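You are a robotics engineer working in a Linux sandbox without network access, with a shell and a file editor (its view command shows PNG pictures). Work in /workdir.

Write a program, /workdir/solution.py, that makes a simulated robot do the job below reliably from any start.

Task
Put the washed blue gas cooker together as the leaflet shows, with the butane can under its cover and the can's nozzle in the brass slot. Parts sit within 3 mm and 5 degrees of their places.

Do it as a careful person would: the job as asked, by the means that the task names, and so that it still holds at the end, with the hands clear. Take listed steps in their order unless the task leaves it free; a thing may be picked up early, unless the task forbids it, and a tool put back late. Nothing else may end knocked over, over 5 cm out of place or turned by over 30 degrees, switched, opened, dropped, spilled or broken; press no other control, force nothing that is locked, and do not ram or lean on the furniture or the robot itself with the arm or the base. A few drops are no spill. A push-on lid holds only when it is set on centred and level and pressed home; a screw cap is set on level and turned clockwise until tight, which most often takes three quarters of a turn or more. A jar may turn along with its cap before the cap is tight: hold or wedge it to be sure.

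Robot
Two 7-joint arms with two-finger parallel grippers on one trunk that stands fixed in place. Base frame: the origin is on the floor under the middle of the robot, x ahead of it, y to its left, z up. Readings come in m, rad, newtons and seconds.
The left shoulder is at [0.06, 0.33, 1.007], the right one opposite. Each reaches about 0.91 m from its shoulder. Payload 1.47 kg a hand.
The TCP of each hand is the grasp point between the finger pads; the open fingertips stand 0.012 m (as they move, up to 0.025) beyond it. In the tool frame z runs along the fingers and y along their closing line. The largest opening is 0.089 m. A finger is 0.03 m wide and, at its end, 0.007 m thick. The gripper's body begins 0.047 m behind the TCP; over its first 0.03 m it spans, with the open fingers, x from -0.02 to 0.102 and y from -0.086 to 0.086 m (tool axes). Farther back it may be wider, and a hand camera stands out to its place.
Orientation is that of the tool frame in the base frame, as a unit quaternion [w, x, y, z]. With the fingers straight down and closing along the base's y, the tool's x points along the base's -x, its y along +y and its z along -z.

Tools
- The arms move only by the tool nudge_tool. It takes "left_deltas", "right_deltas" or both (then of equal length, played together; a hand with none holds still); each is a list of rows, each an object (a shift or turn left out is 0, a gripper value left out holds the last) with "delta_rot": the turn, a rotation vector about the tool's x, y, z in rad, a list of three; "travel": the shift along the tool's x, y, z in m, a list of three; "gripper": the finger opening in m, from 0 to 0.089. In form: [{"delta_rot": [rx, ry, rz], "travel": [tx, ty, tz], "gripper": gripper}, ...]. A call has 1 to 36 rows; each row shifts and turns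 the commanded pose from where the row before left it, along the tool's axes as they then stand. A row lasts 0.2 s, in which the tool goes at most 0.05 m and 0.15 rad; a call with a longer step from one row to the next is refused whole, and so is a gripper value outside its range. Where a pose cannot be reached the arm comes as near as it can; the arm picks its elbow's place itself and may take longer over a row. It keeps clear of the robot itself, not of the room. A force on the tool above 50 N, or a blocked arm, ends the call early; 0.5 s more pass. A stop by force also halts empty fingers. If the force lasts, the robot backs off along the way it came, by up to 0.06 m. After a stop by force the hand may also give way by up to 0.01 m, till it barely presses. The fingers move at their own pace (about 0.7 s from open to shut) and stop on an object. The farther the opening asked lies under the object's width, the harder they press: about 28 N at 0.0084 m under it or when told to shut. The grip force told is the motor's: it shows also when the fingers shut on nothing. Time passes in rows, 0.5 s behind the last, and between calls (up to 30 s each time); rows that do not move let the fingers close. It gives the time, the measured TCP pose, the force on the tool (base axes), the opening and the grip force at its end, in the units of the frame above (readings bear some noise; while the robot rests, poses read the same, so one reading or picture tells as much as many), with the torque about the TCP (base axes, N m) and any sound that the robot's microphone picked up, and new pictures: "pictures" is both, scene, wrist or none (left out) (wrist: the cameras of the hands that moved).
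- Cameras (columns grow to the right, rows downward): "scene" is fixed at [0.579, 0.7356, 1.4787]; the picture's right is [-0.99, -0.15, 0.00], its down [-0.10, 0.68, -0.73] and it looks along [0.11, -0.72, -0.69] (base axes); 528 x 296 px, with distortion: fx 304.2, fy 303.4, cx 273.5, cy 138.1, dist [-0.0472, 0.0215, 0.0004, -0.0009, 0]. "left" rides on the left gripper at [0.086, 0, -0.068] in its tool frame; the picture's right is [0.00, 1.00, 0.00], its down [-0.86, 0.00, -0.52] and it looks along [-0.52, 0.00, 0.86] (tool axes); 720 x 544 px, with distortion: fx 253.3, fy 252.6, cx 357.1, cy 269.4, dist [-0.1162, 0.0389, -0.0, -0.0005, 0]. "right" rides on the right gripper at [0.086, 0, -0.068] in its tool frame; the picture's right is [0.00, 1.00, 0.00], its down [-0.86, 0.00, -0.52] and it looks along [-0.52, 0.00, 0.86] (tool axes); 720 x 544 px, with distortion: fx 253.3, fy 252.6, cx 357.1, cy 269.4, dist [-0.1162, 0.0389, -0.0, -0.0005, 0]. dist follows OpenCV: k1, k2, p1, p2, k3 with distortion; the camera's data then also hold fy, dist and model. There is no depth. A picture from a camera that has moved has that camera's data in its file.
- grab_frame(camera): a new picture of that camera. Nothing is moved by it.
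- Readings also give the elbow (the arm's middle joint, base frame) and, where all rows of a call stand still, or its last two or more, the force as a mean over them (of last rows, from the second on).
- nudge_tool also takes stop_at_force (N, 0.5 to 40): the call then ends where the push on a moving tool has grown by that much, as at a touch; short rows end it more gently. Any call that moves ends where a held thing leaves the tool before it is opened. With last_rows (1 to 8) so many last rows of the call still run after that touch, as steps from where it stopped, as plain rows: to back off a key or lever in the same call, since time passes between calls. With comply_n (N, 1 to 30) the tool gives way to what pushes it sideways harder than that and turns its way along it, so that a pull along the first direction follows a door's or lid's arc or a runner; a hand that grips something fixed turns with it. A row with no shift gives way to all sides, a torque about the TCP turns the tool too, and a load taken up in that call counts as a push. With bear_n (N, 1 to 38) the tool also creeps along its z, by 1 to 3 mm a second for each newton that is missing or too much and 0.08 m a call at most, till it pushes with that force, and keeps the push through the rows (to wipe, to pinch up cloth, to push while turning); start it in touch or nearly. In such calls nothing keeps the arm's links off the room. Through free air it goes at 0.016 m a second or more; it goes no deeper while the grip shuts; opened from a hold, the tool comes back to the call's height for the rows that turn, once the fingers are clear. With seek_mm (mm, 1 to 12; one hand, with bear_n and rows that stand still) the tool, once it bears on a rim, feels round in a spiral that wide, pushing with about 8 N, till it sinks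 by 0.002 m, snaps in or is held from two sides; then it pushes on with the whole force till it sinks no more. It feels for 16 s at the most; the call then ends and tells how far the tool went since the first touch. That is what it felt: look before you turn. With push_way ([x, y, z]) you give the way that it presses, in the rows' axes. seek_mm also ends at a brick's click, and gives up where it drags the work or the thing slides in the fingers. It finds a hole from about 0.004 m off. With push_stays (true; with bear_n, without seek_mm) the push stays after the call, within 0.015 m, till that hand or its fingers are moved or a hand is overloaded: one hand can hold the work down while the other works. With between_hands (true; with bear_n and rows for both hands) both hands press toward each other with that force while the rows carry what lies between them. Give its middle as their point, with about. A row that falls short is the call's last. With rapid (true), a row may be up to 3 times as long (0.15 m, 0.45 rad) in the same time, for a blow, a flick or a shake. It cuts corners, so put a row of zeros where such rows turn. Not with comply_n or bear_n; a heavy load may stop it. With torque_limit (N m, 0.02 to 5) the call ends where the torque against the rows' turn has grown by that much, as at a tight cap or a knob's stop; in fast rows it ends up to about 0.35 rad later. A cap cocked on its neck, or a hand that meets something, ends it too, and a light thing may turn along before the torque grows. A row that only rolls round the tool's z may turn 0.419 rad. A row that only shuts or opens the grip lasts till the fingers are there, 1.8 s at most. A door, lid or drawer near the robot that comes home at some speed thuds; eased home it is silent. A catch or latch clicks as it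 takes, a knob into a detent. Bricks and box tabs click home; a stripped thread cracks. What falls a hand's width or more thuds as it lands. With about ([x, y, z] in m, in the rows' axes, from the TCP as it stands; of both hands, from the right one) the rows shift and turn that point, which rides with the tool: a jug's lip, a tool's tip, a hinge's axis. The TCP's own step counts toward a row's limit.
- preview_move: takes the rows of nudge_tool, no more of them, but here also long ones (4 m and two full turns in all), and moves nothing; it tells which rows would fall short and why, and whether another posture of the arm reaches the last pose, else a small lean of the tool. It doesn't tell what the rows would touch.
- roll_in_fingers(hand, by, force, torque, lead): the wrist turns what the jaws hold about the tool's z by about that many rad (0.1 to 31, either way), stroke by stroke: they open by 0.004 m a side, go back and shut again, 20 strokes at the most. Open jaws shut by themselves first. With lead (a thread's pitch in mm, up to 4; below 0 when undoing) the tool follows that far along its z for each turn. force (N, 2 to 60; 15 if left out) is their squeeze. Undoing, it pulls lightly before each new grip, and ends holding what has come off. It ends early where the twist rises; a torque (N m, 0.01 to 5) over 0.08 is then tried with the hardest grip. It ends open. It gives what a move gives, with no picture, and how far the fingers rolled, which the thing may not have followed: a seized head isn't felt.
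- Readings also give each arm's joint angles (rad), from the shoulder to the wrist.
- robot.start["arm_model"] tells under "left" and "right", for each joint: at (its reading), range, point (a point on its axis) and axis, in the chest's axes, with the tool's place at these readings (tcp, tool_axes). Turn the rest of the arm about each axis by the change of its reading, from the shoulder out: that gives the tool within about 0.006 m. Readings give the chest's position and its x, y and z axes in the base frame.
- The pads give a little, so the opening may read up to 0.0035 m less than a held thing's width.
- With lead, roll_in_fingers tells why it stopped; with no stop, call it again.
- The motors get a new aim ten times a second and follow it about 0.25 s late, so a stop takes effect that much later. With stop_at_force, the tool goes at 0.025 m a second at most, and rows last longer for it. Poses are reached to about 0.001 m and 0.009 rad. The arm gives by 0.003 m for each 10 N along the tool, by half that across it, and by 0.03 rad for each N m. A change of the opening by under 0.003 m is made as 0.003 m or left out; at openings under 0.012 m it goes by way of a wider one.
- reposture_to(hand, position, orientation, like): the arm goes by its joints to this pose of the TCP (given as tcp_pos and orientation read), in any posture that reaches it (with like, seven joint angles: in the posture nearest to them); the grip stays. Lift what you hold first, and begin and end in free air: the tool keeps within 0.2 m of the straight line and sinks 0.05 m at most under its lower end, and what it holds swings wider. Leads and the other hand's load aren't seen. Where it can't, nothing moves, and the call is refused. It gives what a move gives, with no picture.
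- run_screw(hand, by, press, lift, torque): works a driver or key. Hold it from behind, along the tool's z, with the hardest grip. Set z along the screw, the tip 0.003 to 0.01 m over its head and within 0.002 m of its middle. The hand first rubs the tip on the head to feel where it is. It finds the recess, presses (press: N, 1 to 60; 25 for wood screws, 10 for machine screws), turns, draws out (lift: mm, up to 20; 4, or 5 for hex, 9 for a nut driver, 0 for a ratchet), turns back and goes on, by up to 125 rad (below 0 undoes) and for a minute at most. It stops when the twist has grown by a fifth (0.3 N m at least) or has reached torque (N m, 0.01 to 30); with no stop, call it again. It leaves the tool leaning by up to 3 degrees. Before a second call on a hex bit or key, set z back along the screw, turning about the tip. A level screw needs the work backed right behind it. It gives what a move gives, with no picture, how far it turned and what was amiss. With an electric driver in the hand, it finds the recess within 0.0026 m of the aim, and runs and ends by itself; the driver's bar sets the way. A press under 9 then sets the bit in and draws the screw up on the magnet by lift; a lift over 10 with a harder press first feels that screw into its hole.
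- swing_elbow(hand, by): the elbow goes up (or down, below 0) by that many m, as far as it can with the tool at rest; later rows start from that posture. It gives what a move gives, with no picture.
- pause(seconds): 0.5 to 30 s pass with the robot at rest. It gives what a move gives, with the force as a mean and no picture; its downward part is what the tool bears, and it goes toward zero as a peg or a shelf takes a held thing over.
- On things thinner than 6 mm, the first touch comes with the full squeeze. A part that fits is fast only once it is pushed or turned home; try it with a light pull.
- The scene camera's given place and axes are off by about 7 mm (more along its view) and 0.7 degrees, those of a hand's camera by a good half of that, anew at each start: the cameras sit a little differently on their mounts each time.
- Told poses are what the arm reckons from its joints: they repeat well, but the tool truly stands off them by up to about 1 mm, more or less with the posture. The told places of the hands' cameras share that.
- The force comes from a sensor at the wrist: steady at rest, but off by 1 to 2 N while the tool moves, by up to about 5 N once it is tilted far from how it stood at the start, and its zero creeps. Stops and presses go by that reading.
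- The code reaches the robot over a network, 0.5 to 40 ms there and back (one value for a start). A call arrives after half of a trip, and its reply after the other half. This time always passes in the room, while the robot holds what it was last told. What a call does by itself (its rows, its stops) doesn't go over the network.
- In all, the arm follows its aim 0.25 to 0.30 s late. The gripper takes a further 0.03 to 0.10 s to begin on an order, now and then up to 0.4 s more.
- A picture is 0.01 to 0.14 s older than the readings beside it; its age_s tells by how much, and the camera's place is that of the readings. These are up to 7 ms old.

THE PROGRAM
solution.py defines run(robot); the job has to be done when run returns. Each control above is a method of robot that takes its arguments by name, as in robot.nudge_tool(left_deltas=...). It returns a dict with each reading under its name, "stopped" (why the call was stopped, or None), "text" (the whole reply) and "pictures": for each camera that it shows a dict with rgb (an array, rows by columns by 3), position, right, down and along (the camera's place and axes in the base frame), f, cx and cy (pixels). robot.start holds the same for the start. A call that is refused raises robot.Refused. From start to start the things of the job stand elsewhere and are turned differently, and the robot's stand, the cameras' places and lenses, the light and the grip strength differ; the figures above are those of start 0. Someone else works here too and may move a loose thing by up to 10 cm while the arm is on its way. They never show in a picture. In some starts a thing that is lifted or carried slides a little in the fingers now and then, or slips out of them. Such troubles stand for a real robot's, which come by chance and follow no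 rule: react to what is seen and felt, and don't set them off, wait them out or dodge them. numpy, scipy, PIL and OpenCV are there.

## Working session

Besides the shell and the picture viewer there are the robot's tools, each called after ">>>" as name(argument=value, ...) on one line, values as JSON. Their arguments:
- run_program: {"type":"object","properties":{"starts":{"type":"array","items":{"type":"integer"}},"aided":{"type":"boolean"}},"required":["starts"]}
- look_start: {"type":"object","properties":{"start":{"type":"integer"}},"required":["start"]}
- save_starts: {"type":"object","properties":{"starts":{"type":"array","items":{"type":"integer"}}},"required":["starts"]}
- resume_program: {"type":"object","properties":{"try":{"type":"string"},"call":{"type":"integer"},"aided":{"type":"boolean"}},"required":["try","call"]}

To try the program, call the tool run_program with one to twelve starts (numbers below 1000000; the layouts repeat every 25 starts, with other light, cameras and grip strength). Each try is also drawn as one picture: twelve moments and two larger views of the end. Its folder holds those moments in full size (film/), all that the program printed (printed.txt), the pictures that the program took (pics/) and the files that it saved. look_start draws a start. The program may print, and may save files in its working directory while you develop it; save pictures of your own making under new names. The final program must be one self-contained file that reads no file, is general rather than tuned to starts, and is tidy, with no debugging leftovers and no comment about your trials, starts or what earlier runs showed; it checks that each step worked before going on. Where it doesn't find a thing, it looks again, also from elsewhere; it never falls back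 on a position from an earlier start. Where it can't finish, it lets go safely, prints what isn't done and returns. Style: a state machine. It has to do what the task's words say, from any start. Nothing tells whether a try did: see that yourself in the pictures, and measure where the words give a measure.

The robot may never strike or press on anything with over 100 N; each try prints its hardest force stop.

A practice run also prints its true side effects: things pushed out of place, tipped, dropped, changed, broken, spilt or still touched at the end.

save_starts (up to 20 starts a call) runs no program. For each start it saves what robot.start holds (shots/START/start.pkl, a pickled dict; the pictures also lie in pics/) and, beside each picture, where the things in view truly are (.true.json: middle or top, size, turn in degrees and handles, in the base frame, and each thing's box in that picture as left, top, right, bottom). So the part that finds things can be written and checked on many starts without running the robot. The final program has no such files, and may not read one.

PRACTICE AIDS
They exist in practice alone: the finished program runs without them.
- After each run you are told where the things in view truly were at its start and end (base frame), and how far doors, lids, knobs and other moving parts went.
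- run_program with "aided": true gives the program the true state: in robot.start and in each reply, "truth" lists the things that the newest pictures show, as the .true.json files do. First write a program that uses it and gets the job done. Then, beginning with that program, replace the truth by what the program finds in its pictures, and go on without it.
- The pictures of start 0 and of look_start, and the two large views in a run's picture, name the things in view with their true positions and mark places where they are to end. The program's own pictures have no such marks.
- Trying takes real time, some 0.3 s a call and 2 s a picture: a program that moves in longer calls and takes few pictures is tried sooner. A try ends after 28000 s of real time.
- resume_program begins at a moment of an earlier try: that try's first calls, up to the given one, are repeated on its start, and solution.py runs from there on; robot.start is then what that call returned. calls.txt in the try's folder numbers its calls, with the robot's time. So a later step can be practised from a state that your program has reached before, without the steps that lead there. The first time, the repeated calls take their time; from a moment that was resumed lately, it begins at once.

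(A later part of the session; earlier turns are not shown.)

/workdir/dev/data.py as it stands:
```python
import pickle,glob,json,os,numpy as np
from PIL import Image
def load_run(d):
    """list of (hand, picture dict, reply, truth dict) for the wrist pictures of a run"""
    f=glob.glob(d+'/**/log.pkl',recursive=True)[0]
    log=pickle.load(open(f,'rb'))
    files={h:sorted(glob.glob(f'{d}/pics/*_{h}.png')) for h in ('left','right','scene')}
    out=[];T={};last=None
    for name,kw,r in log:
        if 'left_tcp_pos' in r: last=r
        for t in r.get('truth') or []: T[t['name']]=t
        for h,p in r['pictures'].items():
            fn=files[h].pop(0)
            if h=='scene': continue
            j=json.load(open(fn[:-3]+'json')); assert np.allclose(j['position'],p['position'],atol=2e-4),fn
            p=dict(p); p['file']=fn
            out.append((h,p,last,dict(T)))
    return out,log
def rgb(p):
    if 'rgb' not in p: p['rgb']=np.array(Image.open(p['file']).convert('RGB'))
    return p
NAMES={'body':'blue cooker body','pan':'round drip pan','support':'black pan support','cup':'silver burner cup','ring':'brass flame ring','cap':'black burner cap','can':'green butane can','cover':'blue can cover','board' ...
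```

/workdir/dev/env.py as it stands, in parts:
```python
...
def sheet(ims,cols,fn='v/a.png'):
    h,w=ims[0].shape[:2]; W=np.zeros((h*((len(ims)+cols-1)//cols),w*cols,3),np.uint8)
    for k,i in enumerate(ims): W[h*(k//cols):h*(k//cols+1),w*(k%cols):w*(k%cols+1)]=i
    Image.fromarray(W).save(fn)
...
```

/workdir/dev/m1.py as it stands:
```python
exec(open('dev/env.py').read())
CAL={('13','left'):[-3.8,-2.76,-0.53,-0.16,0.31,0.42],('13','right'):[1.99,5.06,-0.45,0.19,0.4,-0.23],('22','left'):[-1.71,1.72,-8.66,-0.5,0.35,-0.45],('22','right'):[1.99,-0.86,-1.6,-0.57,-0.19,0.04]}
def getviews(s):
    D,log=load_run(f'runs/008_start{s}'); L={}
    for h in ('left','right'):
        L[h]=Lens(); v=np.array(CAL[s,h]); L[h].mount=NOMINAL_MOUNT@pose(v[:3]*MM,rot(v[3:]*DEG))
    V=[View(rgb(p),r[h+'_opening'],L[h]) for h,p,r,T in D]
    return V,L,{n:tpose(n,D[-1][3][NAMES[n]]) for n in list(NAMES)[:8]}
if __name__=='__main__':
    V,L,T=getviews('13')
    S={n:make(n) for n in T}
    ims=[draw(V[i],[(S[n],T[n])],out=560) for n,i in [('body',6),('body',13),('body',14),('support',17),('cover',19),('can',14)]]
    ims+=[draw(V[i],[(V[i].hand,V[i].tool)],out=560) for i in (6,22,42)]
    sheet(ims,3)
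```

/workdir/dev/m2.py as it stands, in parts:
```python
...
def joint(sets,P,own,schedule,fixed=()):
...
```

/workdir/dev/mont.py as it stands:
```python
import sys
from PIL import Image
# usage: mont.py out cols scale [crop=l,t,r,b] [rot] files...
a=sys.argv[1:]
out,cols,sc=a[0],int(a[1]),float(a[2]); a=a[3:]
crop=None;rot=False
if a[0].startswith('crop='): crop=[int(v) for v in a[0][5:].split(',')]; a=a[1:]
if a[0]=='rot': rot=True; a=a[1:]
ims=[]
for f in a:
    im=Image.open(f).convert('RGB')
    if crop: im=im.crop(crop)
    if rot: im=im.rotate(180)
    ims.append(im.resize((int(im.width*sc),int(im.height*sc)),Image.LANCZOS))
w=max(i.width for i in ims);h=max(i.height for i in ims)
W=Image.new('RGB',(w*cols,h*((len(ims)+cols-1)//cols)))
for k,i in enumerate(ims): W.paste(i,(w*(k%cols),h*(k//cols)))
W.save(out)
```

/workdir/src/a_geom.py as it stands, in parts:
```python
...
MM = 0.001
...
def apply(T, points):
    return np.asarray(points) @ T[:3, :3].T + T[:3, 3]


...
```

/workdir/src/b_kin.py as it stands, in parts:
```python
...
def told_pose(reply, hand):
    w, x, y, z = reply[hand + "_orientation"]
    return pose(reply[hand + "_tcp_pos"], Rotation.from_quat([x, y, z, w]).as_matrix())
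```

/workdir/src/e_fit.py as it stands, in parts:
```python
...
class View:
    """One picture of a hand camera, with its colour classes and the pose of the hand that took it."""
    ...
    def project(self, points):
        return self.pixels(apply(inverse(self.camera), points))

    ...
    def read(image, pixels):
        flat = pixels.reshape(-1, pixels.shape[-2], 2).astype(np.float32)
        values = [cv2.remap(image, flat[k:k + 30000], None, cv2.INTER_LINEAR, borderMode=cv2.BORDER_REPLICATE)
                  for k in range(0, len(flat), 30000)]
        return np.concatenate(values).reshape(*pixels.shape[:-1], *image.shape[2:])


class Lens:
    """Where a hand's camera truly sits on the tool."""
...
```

```bash
cd /workdir && cat dev/e3.py && ls runs/009_start1/pics | head -40 && cat runs/009_start1/calls.txt | head -60; python3 -c "
import pickle;d=pickle.load(open('dev/joint.pkl','rb'));print(type(d),len(d));print({k:round(float(v),1) for k,v in d[0].items()} if isinstance(d[0],dict) else d[0])"; cat shots/0/pics/*left.true.json 2>/dev/null | head -80; ls shots/0 shots/0/pics
```

```text
def run(robot):
    robot=Recorder(robot)
    try: run2(robot)
    finally: robot.save()
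def run2(robot):
    L,R=XA(robot,'left'),XA(robot,'right')
    c=lambda n: np.array(truths(robot)[n]['centre'])
    R.travel(pose([0.45,-0.22,1.05],rot(Z*1.57)@rot(Y*-0.7)@FINGERS_DOWN))
    for yaw,w in ((0.3,0.089),(1.57,0.089),(1.57,0.056),(1.57,0.005),(3.14,0.056)):
        L.travel(pose([0.45,-0.06,0.98],rot(Z*yaw)@FINGERS_DOWN)); L.move(L.aim,grip=w)
        R.move(R.aim,pictures='wrist')
    R.travel(pose([0.35,-0.5,1.05],rot(Z*-0.7)@FINGERS_DOWN))
    for k in range(2):
        t=truths(robot)['blue cooker body']; B=pose([*t['centre'][:2],0.752],rot(Z*t['yaw']*DEG))@pose([0,0.009,0])
        post=apply(B,[-0.042,0,0.083])
        T=pose(post+Z*0.05,rot(Z*1.57)@FINGERS_DOWN)
        L.travel(T); L.move(T,pictures='both')
    L.move(shifted(T,-Z*0.04),step=0.005,stop_at_force=8)
    r=L.move(L.aim,grip=0.0); print(r['text'])
    for k in range(4):
        r=L.move(shifted(L.aim,[-0.022,0,0]),step=0.005,pictures='wrist'); print(r['left_force'],r['left_ft_torque'],truths(robot)['blue cooker body'])
    L.move(L.aim,grip=0.05); L.move(shifted(L.aim,Z*0.12),pictures='both')
000_left.json
000_left.png
000_right.json
000_right.png
000_scene.json
000_scene.png
007_right.json
007_right.png
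012_right.json
012_right.png
016_right.json
016_right.png
021_right.json
021_right.png
026_right.json
026_right.png
033_left.json
033_left.png
033_scene.json
033_scene.png
037_left.json
037_left.png
037_scene.json
037_scene.png
040_left.json
040_left.png
042_left.json
042_left.png
043_left.json
043_left.png
044_left.json
044_left.png
047_left.json
047_left.png
047_scene.json
047_scene.png
1 4.9 s reposture_to
2 5.7 s nudge_tool
3 7.7 s reposture_to
4 8.4 s nudge_tool
5 9.1 s nudge_tool
6 9.9 s nudge_tool
7 12.1 s reposture_to
8 12.8 s nudge_tool
9 13.6 s nudge_tool
10 14.3 s nudge_tool
11 15.1 s reposture_to
12 15.8 s nudge_tool
13 17.0 s nudge_tool
14 17.7 s nudge_tool
15 18.5 s reposture_to
16 19.2 s nudge_tool
17 20.4 s nudge_tool
18 21.1 s nudge_tool
19 23.6 s reposture_to
20 24.4 s nudge_tool
21 25.5 s nudge_tool
22 26.3 s nudge_tool
23 31.6 s reposture_to
24 32.4 s nudge_tool
25 35.4 s reposture_to
26 36.7 s nudge_tool
27 37.5 s nudge_tool
28 39.4 s nudge_tool
29 40.9 s reposture_to
30 42.2 s nudge_tool
31 43.0 s nudge_tool
32 45.3 s nudge_tool
33 46.5 s nudge_tool
34 48.0 s nudge_tool
35 49.6 s nudge_tool
36 51.1 s nudge_tool
37 52.7 s nudge_tool
38 54.3 s nudge_tool
39 56.2 s nudge_tool
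<class 'tuple'> 2
{"time_s": 0.0, "things": [{"name": "blue cooker body", "centre": [0.69, -0.009, 0.793], "size": [0.26, 0.208, 0.083], "yaw": -91.0, "tilt": 0, "foot_top_z": [0.752, 0.835], "box": [231, 291, 359, 376]}, {"name": "round drip pan", "centre": [0.779, 0.223, 0.76], "size": [0.141, 0.141, 0.016], "yaw": -91.0, "tilt": 0, "foot_top_z": [0.752, 0.768], "box": [370, 330, 429, 373]}, {"name": "black pan support", "centre": [0.763, -0.246, 0.78], "size": [0.131, 0.131, 0.057], "yaw": -91.0, "tilt": 0, "foot_top_z": [0.752, 0.809], "box": [180, 323, 227, 374]}, {"name": "silver burner cup", "centre": [0.53, 0.054, 0.76], "size": [0.052, 0.052, 0.024], "yaw": 78.0, "tilt": 35, "foot_top_z": [0.732, 0.788], "box": [310, 251, 337, 278]}, {"name": "brass flame ring", "centre": [0.729, 0.388, 0.76], "size": [0.054, 0.054, 0.017], "yaw": 160.0, "tilt": 0, "foot_top_z": [0.752, 0.769]}, {"name": "black burner cap", "centre": [0.644, 0.36, 0.759], "size": [0.056, 0.056, 0.014], "yaw": 81.0, "tilt": 0, "foot_top_z": [0.752, 0.766], "box": [453, 301, 479, 320]}, {"name": "green butane can", "centre": [0.631, -0.209, 0.82], "size": [0.056, 0.056, 0.137], "yaw": 39.0, "tilt": 0, "foot_top_z": [0.752, 0.889], "box": [169, 291, 224, 350]}, {"name": "blue can cover", "centre": [0.633, -0.368, 0.794], "size": [0.076, 0.164, 0.084], "yaw": 84.0, "tilt": 0, "foot_top_z": [0.752, 0.836], "box": [89, 269, 173, 349]}]}shots/0:
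pics
start.pkl

shots/0/pics:
000_left.json
000_left.png
000_left.true.json
000_right.json
000_right.png
000_right.true.json
000_scene.json
000_scene.png
000_scene.true.jsonTraceback (most recent call last):
  File "<string>", line 2, in <module>
    import pickle;d=pickle.load(open('dev/joint.pkl','rb'));print(type(d),len(d));print({k:round(float(v),1) for k,v in d[0].items()} if isinstance(d[0],dict) else d[0])
                                                                                                 ~~~~~^^^
TypeError: float() argument must be a string or a real number, not 'tuple'
```

View /workdir/start0/pics/000_scene.png

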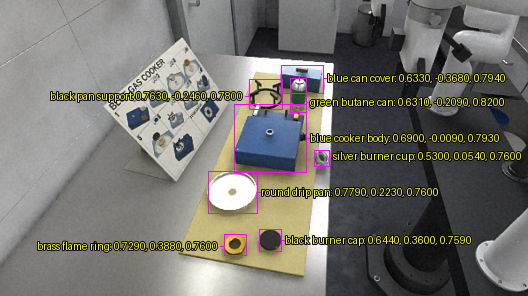

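```bash
cd /workdir && python3 dev/mont.py v/a.png 3 0.85 rot runs/009_start1/pics/0{07,12,16,21,26}_right.png runs/009_start1/pics/033_scene.png && python3 -c "
import pickle;d=pickle.load(open('dev/joint.pkl','rb'));print(d[0]); print(d[1])" | head -60
```

```text
{'13': ({'left': array([[ 0.00247447, -0.85422297, -0.51992859,  0.0877441 ],
       [ 0.99995813, -0.0024671 ,  0.00881239, -0.00485146],
       [-0.00881046, -0.51992862,  0.8541811 , -0.06442205],
       [ 0.        ,  0.        ,  0.        ,  1.        ]]), 'right': array([[ 0.0075775 , -0.85627327, -0.51649531,  0.08300592],
       [ 0.99995909,  0.00393703,  0.00814338,  0.0016542 ],
       [-0.0049395 , -0.51653589,  0.85626807, -0.07037625],
       [ 0.        ,  0.        ,  0.        ,  1.        ]])}, {'body': array([[-2.19996538e-03,  9.99997580e-01, -2.10627118e-05,
         5.62123326e-01],
       [-9.99997580e-01, -2.19996569e-03, -1.47242223e-05,
         9.12355997e-02],
       [-1.47705239e-05,  2.10302681e-05,  1.00000000e+00,
         7.52037493e-01],
       [ 0.00000000e+00,  0.00000000e+00,  0.00000000e+00,
         1.00000000e+00]]), 'pan': array([[-1.11669033e-03,  9.99999376e-01,  1.35421922e-05,
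         6.35532987e-01],
       [-9.99999376e-01, -1.11669029e-03, -2.83520356e-06,
         3.25994925e-01],
       [-2.82007935e-06, -1.35453498e-05,  1.00000000e+00,
         7.52027411e-01],
       [ 0.00000000e+00,  0.00000000e+00,  0.00000000e+00,
         1.00000000e+00]]), 'support': array([[-2.05478497e-03,  9.99997889e-01, -1.62465437e-05,
         6.31775956e-01],
       [-9.99997889e-01, -2.05478485e-03,  7.33127542e-06,
        -1.43681220e-01],
       [ 7.29787679e-06,  1.62615736e-05,  1.00000000e+00,
         7.52050423e-01],
       [ 0.00000000e+00,  0.00000000e+00,  0.00000000e+00,
         1.00000000e+00]]), 'cup': array([[-1.75950690e-01,  9.84398981e-01,  1.44270490e-06,
         4.06539458e-01],
       [-9.84398981e-01, -1.75950690e-01, -2.78559389e-06,
         3.20277240e-01],
       [-2.48829086e-06, -1.91032440e-06,  1.00000000e+00,
         7.52025090e-01],
       [ 0.00000000e+00,  0.00000000e+00,  0.00000000e+00,
         1.00000000e+00]]), 'ring': array([[ 9.42032919e-01, -3.35520461e-01, -2.04716507e-06,
         4.61696758e-01],
       [ 3.35520461e-01,  9.42032919e-01,  6.67816892e-06,
         4.46177409e-01],
       [-3.12165425e-07, -6.97792073e-06,  1.00000000e+00,
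         7.51878265e-01],
       [ 0.00000000e+00,  0.00000000e+00,  0.00000000e+00,
         1.00000000e+00]]), 'cap': array([[-3.34802967e-02, -9.99439378e-01, -1.74545792e-06,
         5.63857243e-01],
       [ 9.99439378e-01, -3.34802967e-02, -1.26991317e-06,
         4.60200786e-01],
       [ 1.21076278e-06, -1.78699645e-06,  1.00000000e+00,
         7.52006567e-01],
       [ 0.00000000e+00,  0.00000000e+00,  0.00000000e+00,
         1.00000000e+00]]), 'can': array([[-9.70179043e-01, -2.42389406e-01, -1.47439625e-05,
         4.38788661e-01],
       [ 2.42389406e-01, -9.70179043e-01, -2.47108756e-06,
        -1.47469635e-01],
       [-1.37053180e-05, -5.97117767e-06,  1.00000000e+00,
         7.51992654e-01],
       [ 0.00000000e+00,  0.00000000e+00,  0.00000000e+00,
         1.00000000e+00]]), 'cover': array([[ 9.98706514e-01, -5.08458316e-02, -2.97269108e-06,
         4.60352251e-01],
       [ 5.08458316e-02,  9.98706514e-01,  2.34284032e-06,
        -2.86500334e-01],
       [ 2.84972228e-06, -2.49095884e-06,  1.00000000e+00,Exception ignored on flushing sys.stdout:
BrokenPipeError: [Errno 32] Broken pipe
```

View /workdir/v/a.png

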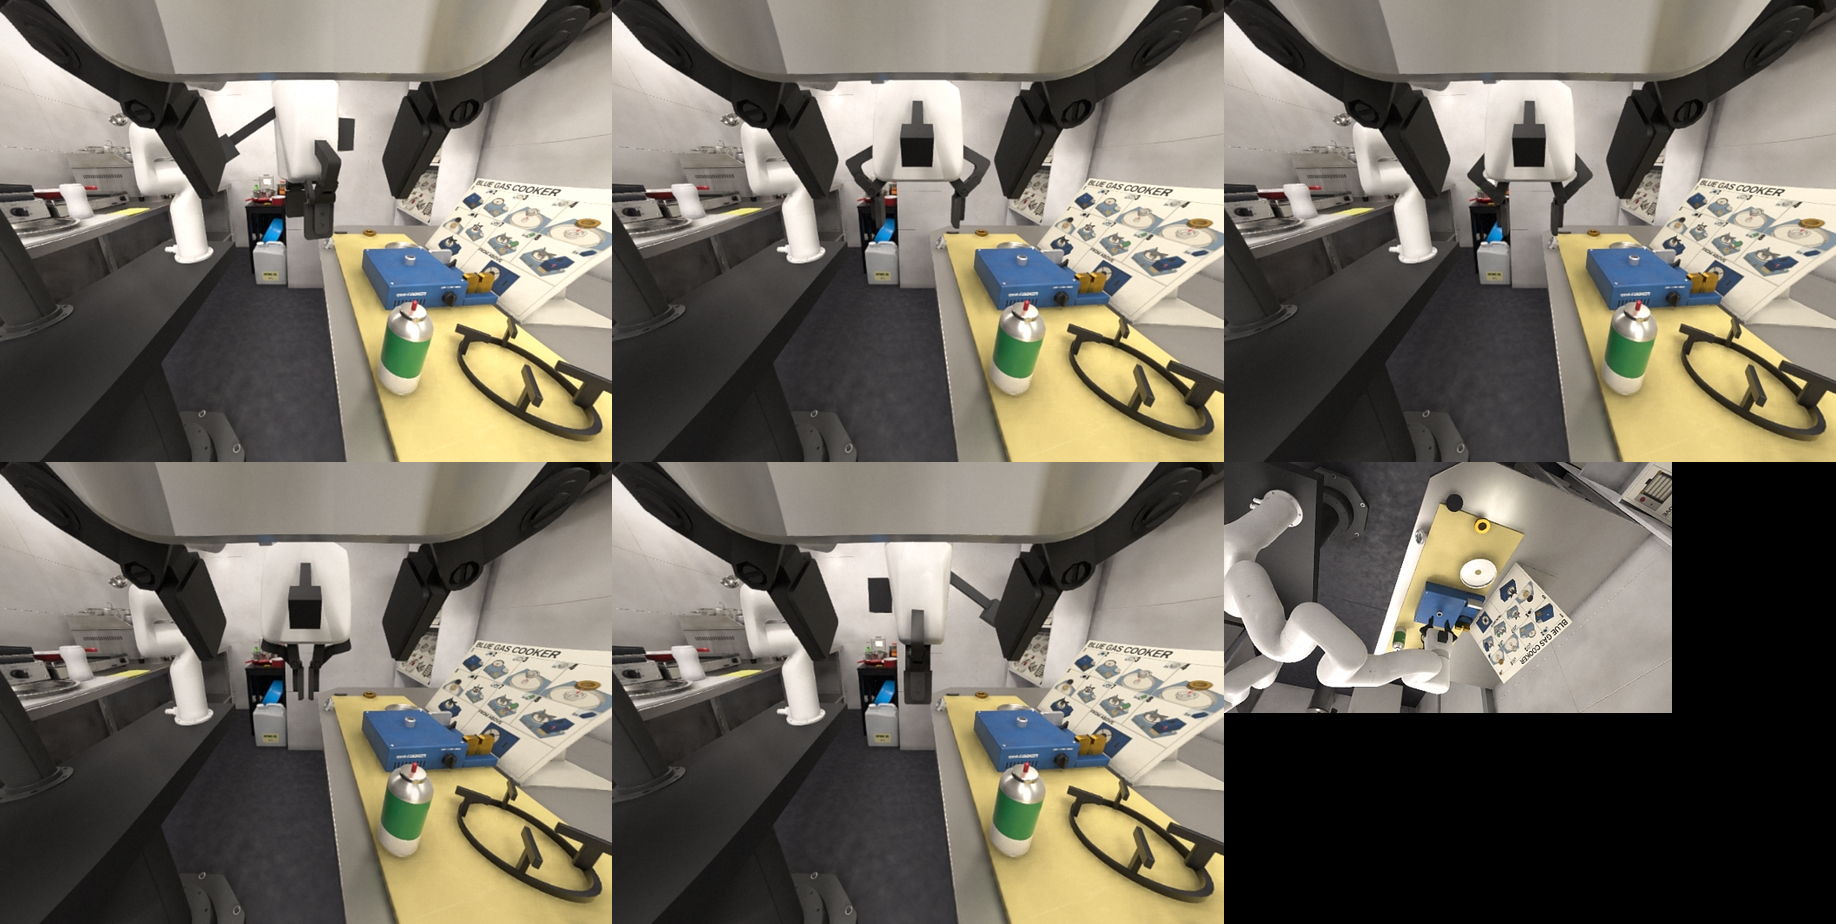

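```bash
cd /workdir && python3 -c "
import pickle;d=pickle.load(open('dev/joint.pkl','rb'));print({k:round(float(v),1) for k,v in d[1].items()})"; python3 - <<'E'
import pickle,numpy as np
np.set_printoptions(precision=3,suppress=True)
s=pickle.load(open('/workdir/shots/0/start.pkl','rb'))
print(s.keys()); 
for h in ('left','right'):
    for k,v in s['arm_model'][h].items(): print(h,k,np.array(v).tolist())
print(s['text'][:3000])
E
```

```text
{'bx': 45.8, 'bh': 66.2, 'bfoot': 5.7, 'bay': 26.7, 'br': 3.6, 'bw': 94.6, 'bl': 129.7, 'px': -42.3, 'pr': 12.0, 'pin': 7.8, 'pch': 5.0, 'kx': 87.8, 'kw': 33.9, 'k0': -78.9, 'k1': -62.4, 'kh': 70.5, 's0': 65.3, 's1': 78.5, 'sh': 67.1, 'sw': 34.2, 'c0': -30.3, 'c1': 45.0, 'ch': 49.3, 'slot': 4.7, 'slotz': 53.1, 'vw': 37.8, 'vl': 81.8, 'vh': 68.1, 'hw': 6.7, 'hl': 24.7, 'hr': 2.8, 'sro': 65.0, 'sri': 61.7, 'srh': 12.6, 'spi': 54.5, 'spo': 62.9, 'spt': 2.3, 'bi': 33.4, 'bo': 77.6, 'bz': 42.6, 'bt': 2.2, 'nr': 70.8, 'nri': 70.5, 'nhole': 12.6, 'nfl': 3.0, 'nrb': 69.9, 'nrf': 66.9, 'ustem': 17.7, 'uz': 13.4, 'uin': 19.7, 'ufl': 16.9, 'uhole': 12.2, 'gz': 6.4, 'gstub': 18.6, 'ghole': 14.1, 'az': 7.2, 'ach': 2.4, 'cg0': 36.4, 'cg1': 99.7, 'csh': 104.1, 'cnr': 16.1, 'cn0': 119.5, 'cn1': 124.4, 'cnz': 2.7, 'cbulge': 23.8, 'fw': 14.7, 'ft': 8.2, 'ftip': 10.8, 'fstep': -7.0, 'fth': 9.4, 'fpad': -25.0, 'palmx': 37.0, 'palmz': -72.0}
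dict_keys(['stopped', 'text', 't', 'left_tcp_pos', 'left_orientation', 'left_force', 'left_ft_torque', 'left_opening', 'left_gripper_force', 'left_joint angles', 'left_elbow', 'right_tcp_pos', 'right_orientation', 'right_force', 'right_ft_torque', 'right_opening', 'right_gripper_force', 'right_joint angles', 'right_elbow', 'chest position', 'chest axes', 'pictures', 'arm_model'])
left at [0.90949, -0.33563, -0.25045, 1.96734, -0.08238, 1.50081, -2.46353]
left range [[-3.05433, 3.05433], [-2.02458, 2.05949], [-3.05433, 3.05433], [-0.05236, 3.15905], [-3.05433, 3.05433], [-1.65806, 3.10669], [-3.05433, 3.05433]]
left point [[0.06, 0.33, 0.0], [0.06, 0.33, 0.0], [0.0007, 0.4062, 0.2766], [0.0405, 0.3763, 0.2934], [0.3148, 0.1635, 0.3464], [0.3148, 0.1635, 0.3464], [0.3739, 0.1158, 0.2494]]
left axis [[0.0, 0.0, -1.0], [0.7892, 0.6142, 0.0], [0.2023, -0.26, -0.9442], [0.6208, 0.7797, -0.0817], [-0.7768, 0.6258, 0.0703], [0.6274, 0.7787, 0.0004], [0.0, -0.0005, 1.0]]
left slides [False, False, False, False, False, False, False]
left tcp [0.3739, 0.1159, 0.0996]
left tool_axes [[-1.0, 0.0002, 0.0], [0.0002, 1.0, 0.0005], [0.0, 0.0005, -1.0]]
right at [1.37288, -0.60511, -0.76463, 2.04483, -0.40422, 1.55875, -2.43247]
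right range [[-3.05433, 3.05433], [-2.02458, 2.05949], [-3.05433, 3.05433], [-0.05236, 3.15905], [-3.05433, 3.05433], [-1.65806, 3.10669], [-3.05433, 3.05433]]
right point [[0.06, -0.33, 0.0], [0.06, -0.33, 0.0], [0.0272, -0.4934, 0.241], [0.069, -0.47, 0.2625], [0.3493, -0.2697, 0.3302], [0.3493, -0.2697, 0.3302], [0.4071, -0.22, 0.2334]]
right axis [[0.0, 0.0, 1.0], [-0.9805, 0.1967, 0.0], [-0.1119, -0.5578, 0.8224], [-0.5955, 0.7002, 0.3939], [0.7588, 0.6512, -0.0102], [-0.6512, 0.7589, 0.0006], [0.001, 0.0016, -1.0]]
right slides [False, False, False, False, False, False, False]
right tcp [0.4072, -0.2198, 0.0836]
right tool_axes [[-1.0, 0.0, -0.001], [0.0, 1.0, 0.0016], [0.001, 0.0016, -1.0]]
t: 0.0
left_tcp_pos: [0.3739, 0.1157, 1.1066]
left_orientation: [0.0, 0.0, 1.0, 0.0]
left_force: [0.0, 0.0, 0.0]
left_ft_torque: [0.0, 0.0, 0.0]
left_opening: 0.0889
left_gripper_force: 0.1
left_joint angles: [0.909, -0.335, -0.251, 1.967, -0.082, 1.501, -2.464]
left_elbow: [0.0401, 0.3762, 1.3]
right_tcp_pos: [0.4072, -0.2199, 1.0906]
right_orientation: [0.001, 0.0, 1.0, 0.001]
right_force: [0.0, 0.0, 0.0]
right_ft_torque: [0.0, 0.0, 0.0]
right_opening: 0.0889
right_gripper_force: 0.1
right_joint angles: [1.374, -0.606, -0.764, 2.046, -0.405, 1.559, -2.433]
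right_elbow: [0.0688, -0.4699, 1.27]
chest position: [0.0001, 0.0002, 1.0071]
chest axes: [[1.0, 0.0, 0.0], [0.0, 1.0, 0.0], [0.0, 0.0, 1.0]]
```

```bash
cd /workdir && python3 dev/mont.py v/b.png 3 2.6 crop=260,240,480,470 rot runs/009_start1/pics/0{07,12,16,21,26}_right.png
```

```text
(no output)
```

View /workdir/v/b.png

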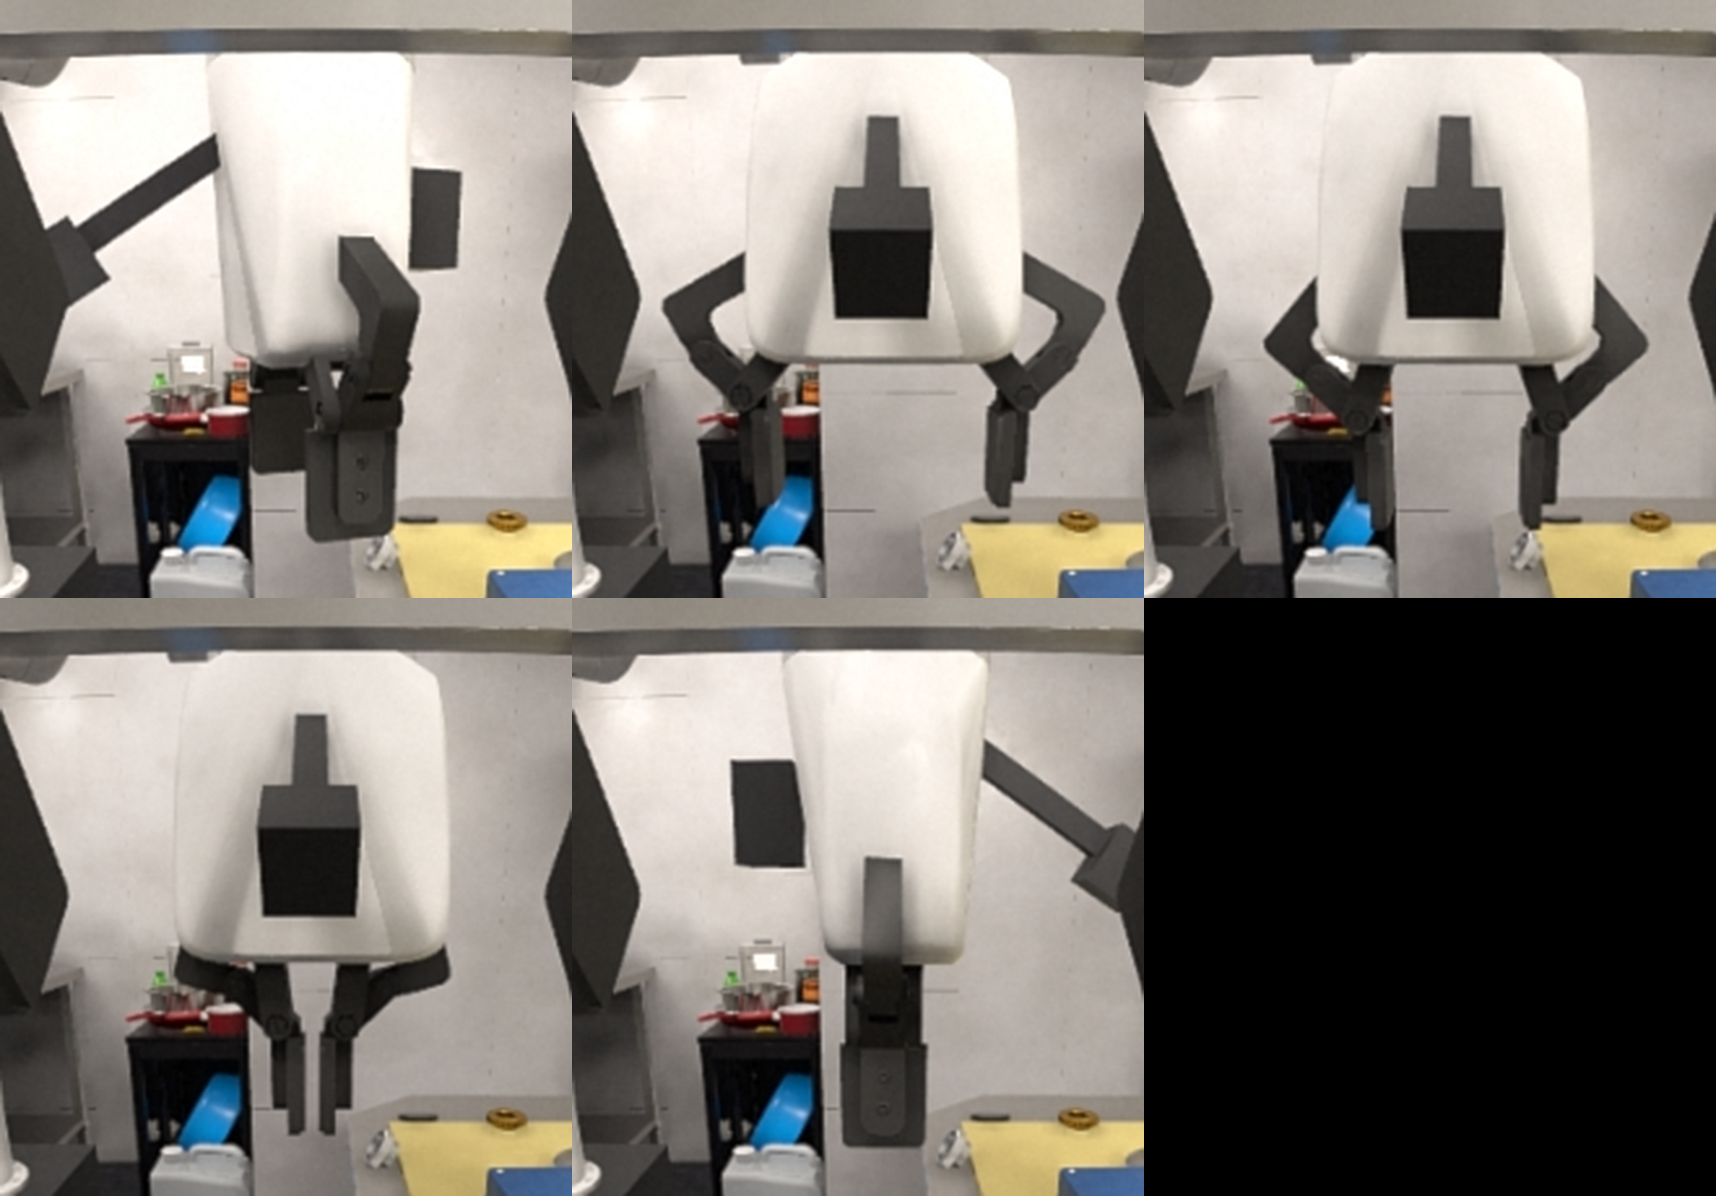

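```bash
cd /workdir && cat > dev/h1.py <<'E'
exec(open('dev/env.py').read())
pics,log=load_run('runs/009_start1')
R=[(p,r) for h,p,r,t in pics if h=='right'][1:6]
ims=[]
for k,plane in ((1,'yz'),(2,'yz'),(3,'yz'),(4,'xz')):
    p,r=R[k]; v=View(rgb(p),0.089,Lens()); T=told_pose(r,'left'); print(r['left_opening'])
    u=np.arange(-120,120,1/3.5)*MM; w=np.arange(-180,40,1/3.5)*MM
    U,W=np.meshgrid(u,w)
    P3=np.stack([0*U,U,W],-1) if plane=='yz' else np.stack([U,0*U,W],-1)
    px=v.project(apply(T,P3)).astype(np.float32)
    im=cv2.remap(p['rgb'],px,None,cv2.INTER_CUBIC).copy()
    for a in range(-120,121,20):
        x=int((a+120)*3.5); cv2.line(im,(x,0),(x,770),(255,0,0) if a==0 else (0,160,255),1); cv2.putText(im,str(a),(x+2,12),0,.4,(255,0,0))
    for a in range(-180,41,20):
        y=int((a+180)*3.5); cv2.line(im,(0,y),(840,y),(255,0,0) if a==0 else (0,160,255),1); cv2.putText(im,str(a),(2,y-2),0,.4,(255,0,0))
    ims.append(im)
sheet(ims,2)
E
python3 dev/h1.py
```

```text
0.0888
0.056
0.0056
0.056
```

View /workdir/v/a.png

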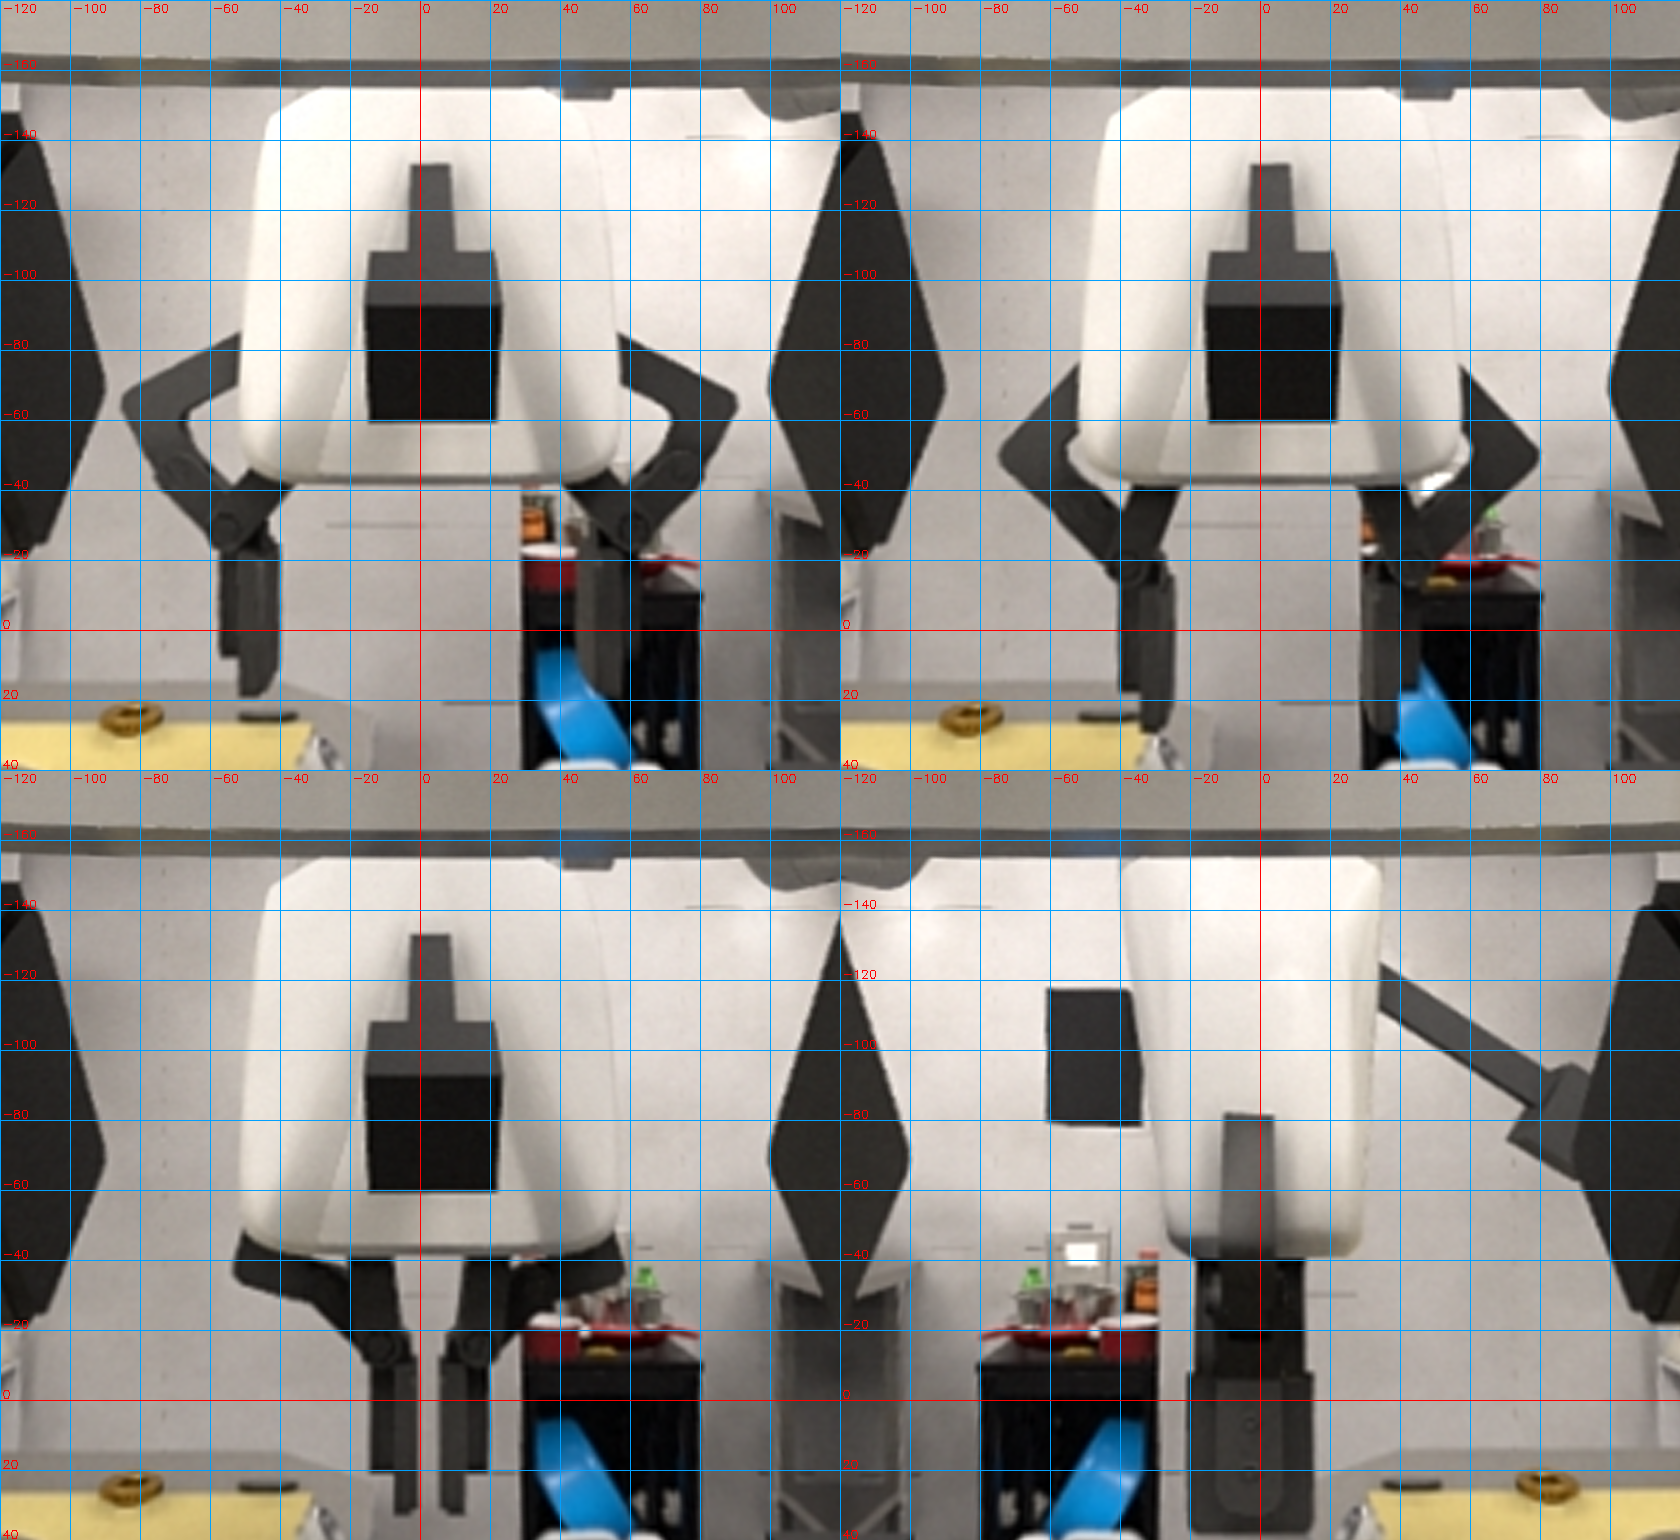

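```bash
cd /workdir && cat dev/m2.py dev/m3.py; python3 dev/mont.py v/a.png 2 2.2 crop=150,290,570,544 runs/009_start1/pics/033_left.png runs/009_start1/pics/040_left.png runs/009_start1/pics/047_left.png runs/009_start1/pics/007_right.png
```

```text
exec(open('dev/m1.py').read().split("if __name__")[0])
from scipy.spatial import cKDTree
import copy
OWN={'body':'bx bh bfoot bay br bw bl px pr pin pch kx kw k0 k1 kh s0 s1 sh sw c0 c1 ch slot slotz','cover':'vw vl vh hw hl hr','support':'sro sri srh spi spo spt bi bo bz bt',
 'pan':'nr nri nhole nfl nrb nrf','cup':'ustem uz uin ufl uhole','ring':'gz gstub ghole','cap':'az ach','can':'cg0 cg1 csh cnr cn0 cn1 cnz cbulge','hand':'fw ft ftip fstep fth'}
OWN={k:v.split() for k,v in OWN.items()}
def joint(sets,P,own,schedule,fixed=()):
    keys=[k for v in own.values() for k in v if k not in fixed]; KI={k:i for i,k in enumerate(keys)}
    idx={};n=len(keys)
    for s,(V,L,T) in sets.items():
        for k in list(L)+list(T): idx[s,k]=n; n+=6
    for span in schedule:
        S={m:make(m,P) for m in own if m!='hand'}
        SP={m:{k:make(m,{**P,k:P[k]+0.05}) for k in own[m] if k in KI} for m in S}
        A=np.zeros((n,n));b=np.zeros(n);stat={}
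        for s,(V,L,T) in sets.items():
            for v in V[2:]:
                h=[k for k in L if L[k] is v.lens][0]; v.hand=hand_shape(v.opening,P)
                for m in list(T)+['hand']:
                    if m not in own: continue
                    sh,Tm=(v.hand,v.tool) if m=='hand' else (S[m],T[m])
                    if np.linalg.norm(apply(Tm,sh.middle)-v.camera[:3,3])>0.33: continue
                    t=Trace(v,sh,Tm,[(S[o],T[o]) for o in T if o!=m and m!='hand' and o in S])
                    if len(t.points)<8: continue
                    t.search(Tm,span); w,miss,Js,Jc=t.equations(Tm,max(0.5*span,0.8))
                    if m=='hand': w=w*0.3
                    J=np.zeros((len(w),n)); J[:,idx[s,h]:idx[s,h]+6]=Jc
                    if m!='hand': J[:,idx[s,m]:idx[s,m]+6]=Js
                    eye=apply(inverse(Tm),v.camera[:3,3])
                    for k in own[m]:
                        if k not in KI: continue
                        sp=hand_shape(v.opening,{**P,k:P[k]+0.05}) if m=='hand' else SP[m][k]
                        rows,pts,out,ol=visible_edges(sp.edges,eye)
                        d,j=cKDTree(np.c_[pts,0.002*out]).query(np.c_[t.points,0.002*t.out])
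                        J[:,KI[k]]=np.where(d<0.2*MM,((pts[j]-t.points)@Tm[:3,:3].T*Js[:,:3]).sum(1)/0.05,0)
                    A+=J.T@(J*w[:,None]); b+=J.T@(w*miss)
                    stat.setdefault(m,np.zeros(2)); stat[m]+=t.agreement()
        D=np.r_[np.ones(len(keys))*3,np.tile([1e5]*3+[1e3]*3,(n-len(keys))//6)]
        for s,(V,L,T) in sets.items():
            for m in T:
                if not(s=='22' and m=='cup'):
                    i=idx[s,m]; o=np.r_[T[m][2,3]-0.752-ZB.get(s,0),swing(Z,T[m][:3,2])[:2]]
                    for j,ww,oo in zip((2,3,4),(1e9,1e8,1e8),o): A[i+j,i+j]+=ww; b[i+j]+=ww*oo
        x=-np.linalg.solve(A+np.diag(D),b)
        for k in keys: P[k]+=float(np.clip(x[KI[k]],-2,2))
        for s,(V,L,T) in sets.items():
            for h in L: d=x[idx[s,h]:idx[s,h]+6]; L[h].mount=L[h].mount@pose(d[:3],rot(d[3:]))
            for m in T: T[m]=nudged(T[m],x[idx[s,m]:idx[s,m]+6])
        print(span,{m:round(a/b,2) for m,(a,b) in stat.items()},flush=True)
    print({k:round(P[k],1) for k in keys})
ZB={}
def getsets():
    sets={}
    for s in ('13','22'):
        V,L,T=getviews(s); D,_=load_run(f'runs/008_start{s}')
        for v,(h,p,r,_) in zip(V,D): v.opening=r[h+'_opening']; v.classes=v.classes
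        sets[s]=(V,L,T)
    return sets
def show(sets):
    for s,(V,L,T) in sets.items():
        for h in L: d=inverse(NOMINAL_MOUNT)@L[h].mount; print(s,h,d[:3,3]/MM,rotvec(d[:3,:3])/DEG)
        for m in T: print('   ',m,T[m][:3,3]*1000,round(heading(T[m])/DEG,1),T[m][:3,2])
def store(sets,P): pickle.dump(({s:({h:L[h].mount for h in L},T) for s,(V,L,T) in sets.items()},P),open('dev/joint.pkl','wb'))
def restore(sets):
    d,P2=pickle.load(open('dev/joint.pkl','rb'))
    for s,(V,L,T) in sets.items():
        for h in L: L[h].mount=d[s][0][h]
        T.update(d[s][1])
    return P2
if __name__=='__main__':
    sets=getsets()
    P.update(kx=90,k0=-76,k1=-60,s0=68,s1=79,c0=-28,c1=45,cg0=36,cg1=98,csh=104,bo=77,spi=54,spo=63,sro=66,sri=62,hl=25,ftip=11,fth=11)
    del sets['22'][2]['cup']
    joint(sets,P,OWN,[8,8,6,5,4,3,3,2,2,2]); show(sets); store(sets,P)
exec(open("dev/m2.py").read().split("\nif __name__")[0])
sets=getsets(); P.update(restore(sets))
V,L,T=sets['13']; S={n:make(n,P) for n in T}
for v in V: v.hand=hand_shape(v.opening,P)
ims=[draw(V[i],[(S[n],T[n])],out=420,centre=c,half=h) for n,i,c,h in [('body',13,(420,250),70),('body',13,(290,250),70),('body',14,(300,220),75),('body',13,(350,380),25),
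  ('support',17,None,0),('can',21,None,0),('pan',37,None,0),('pan',38,None,0),('cup',39,None,0),('cup',40,None,0),('ring',31,None,0),('cap',35,None,0)]]
V2,L2,T2=sets['22']
ims+=[draw(V2[23],[(S['can'],T2['can'])],out=420),draw(V2[39],[(S['pan'],T2['pan'])],out=420)]
ims+=[draw(V[i],[(V[i].hand,V[i].tool)],out=420,centre=c,half=h) for i,c,h in [(33,(450,350),50),(36,(270,350),50)]]
sheet(ims,4)
```

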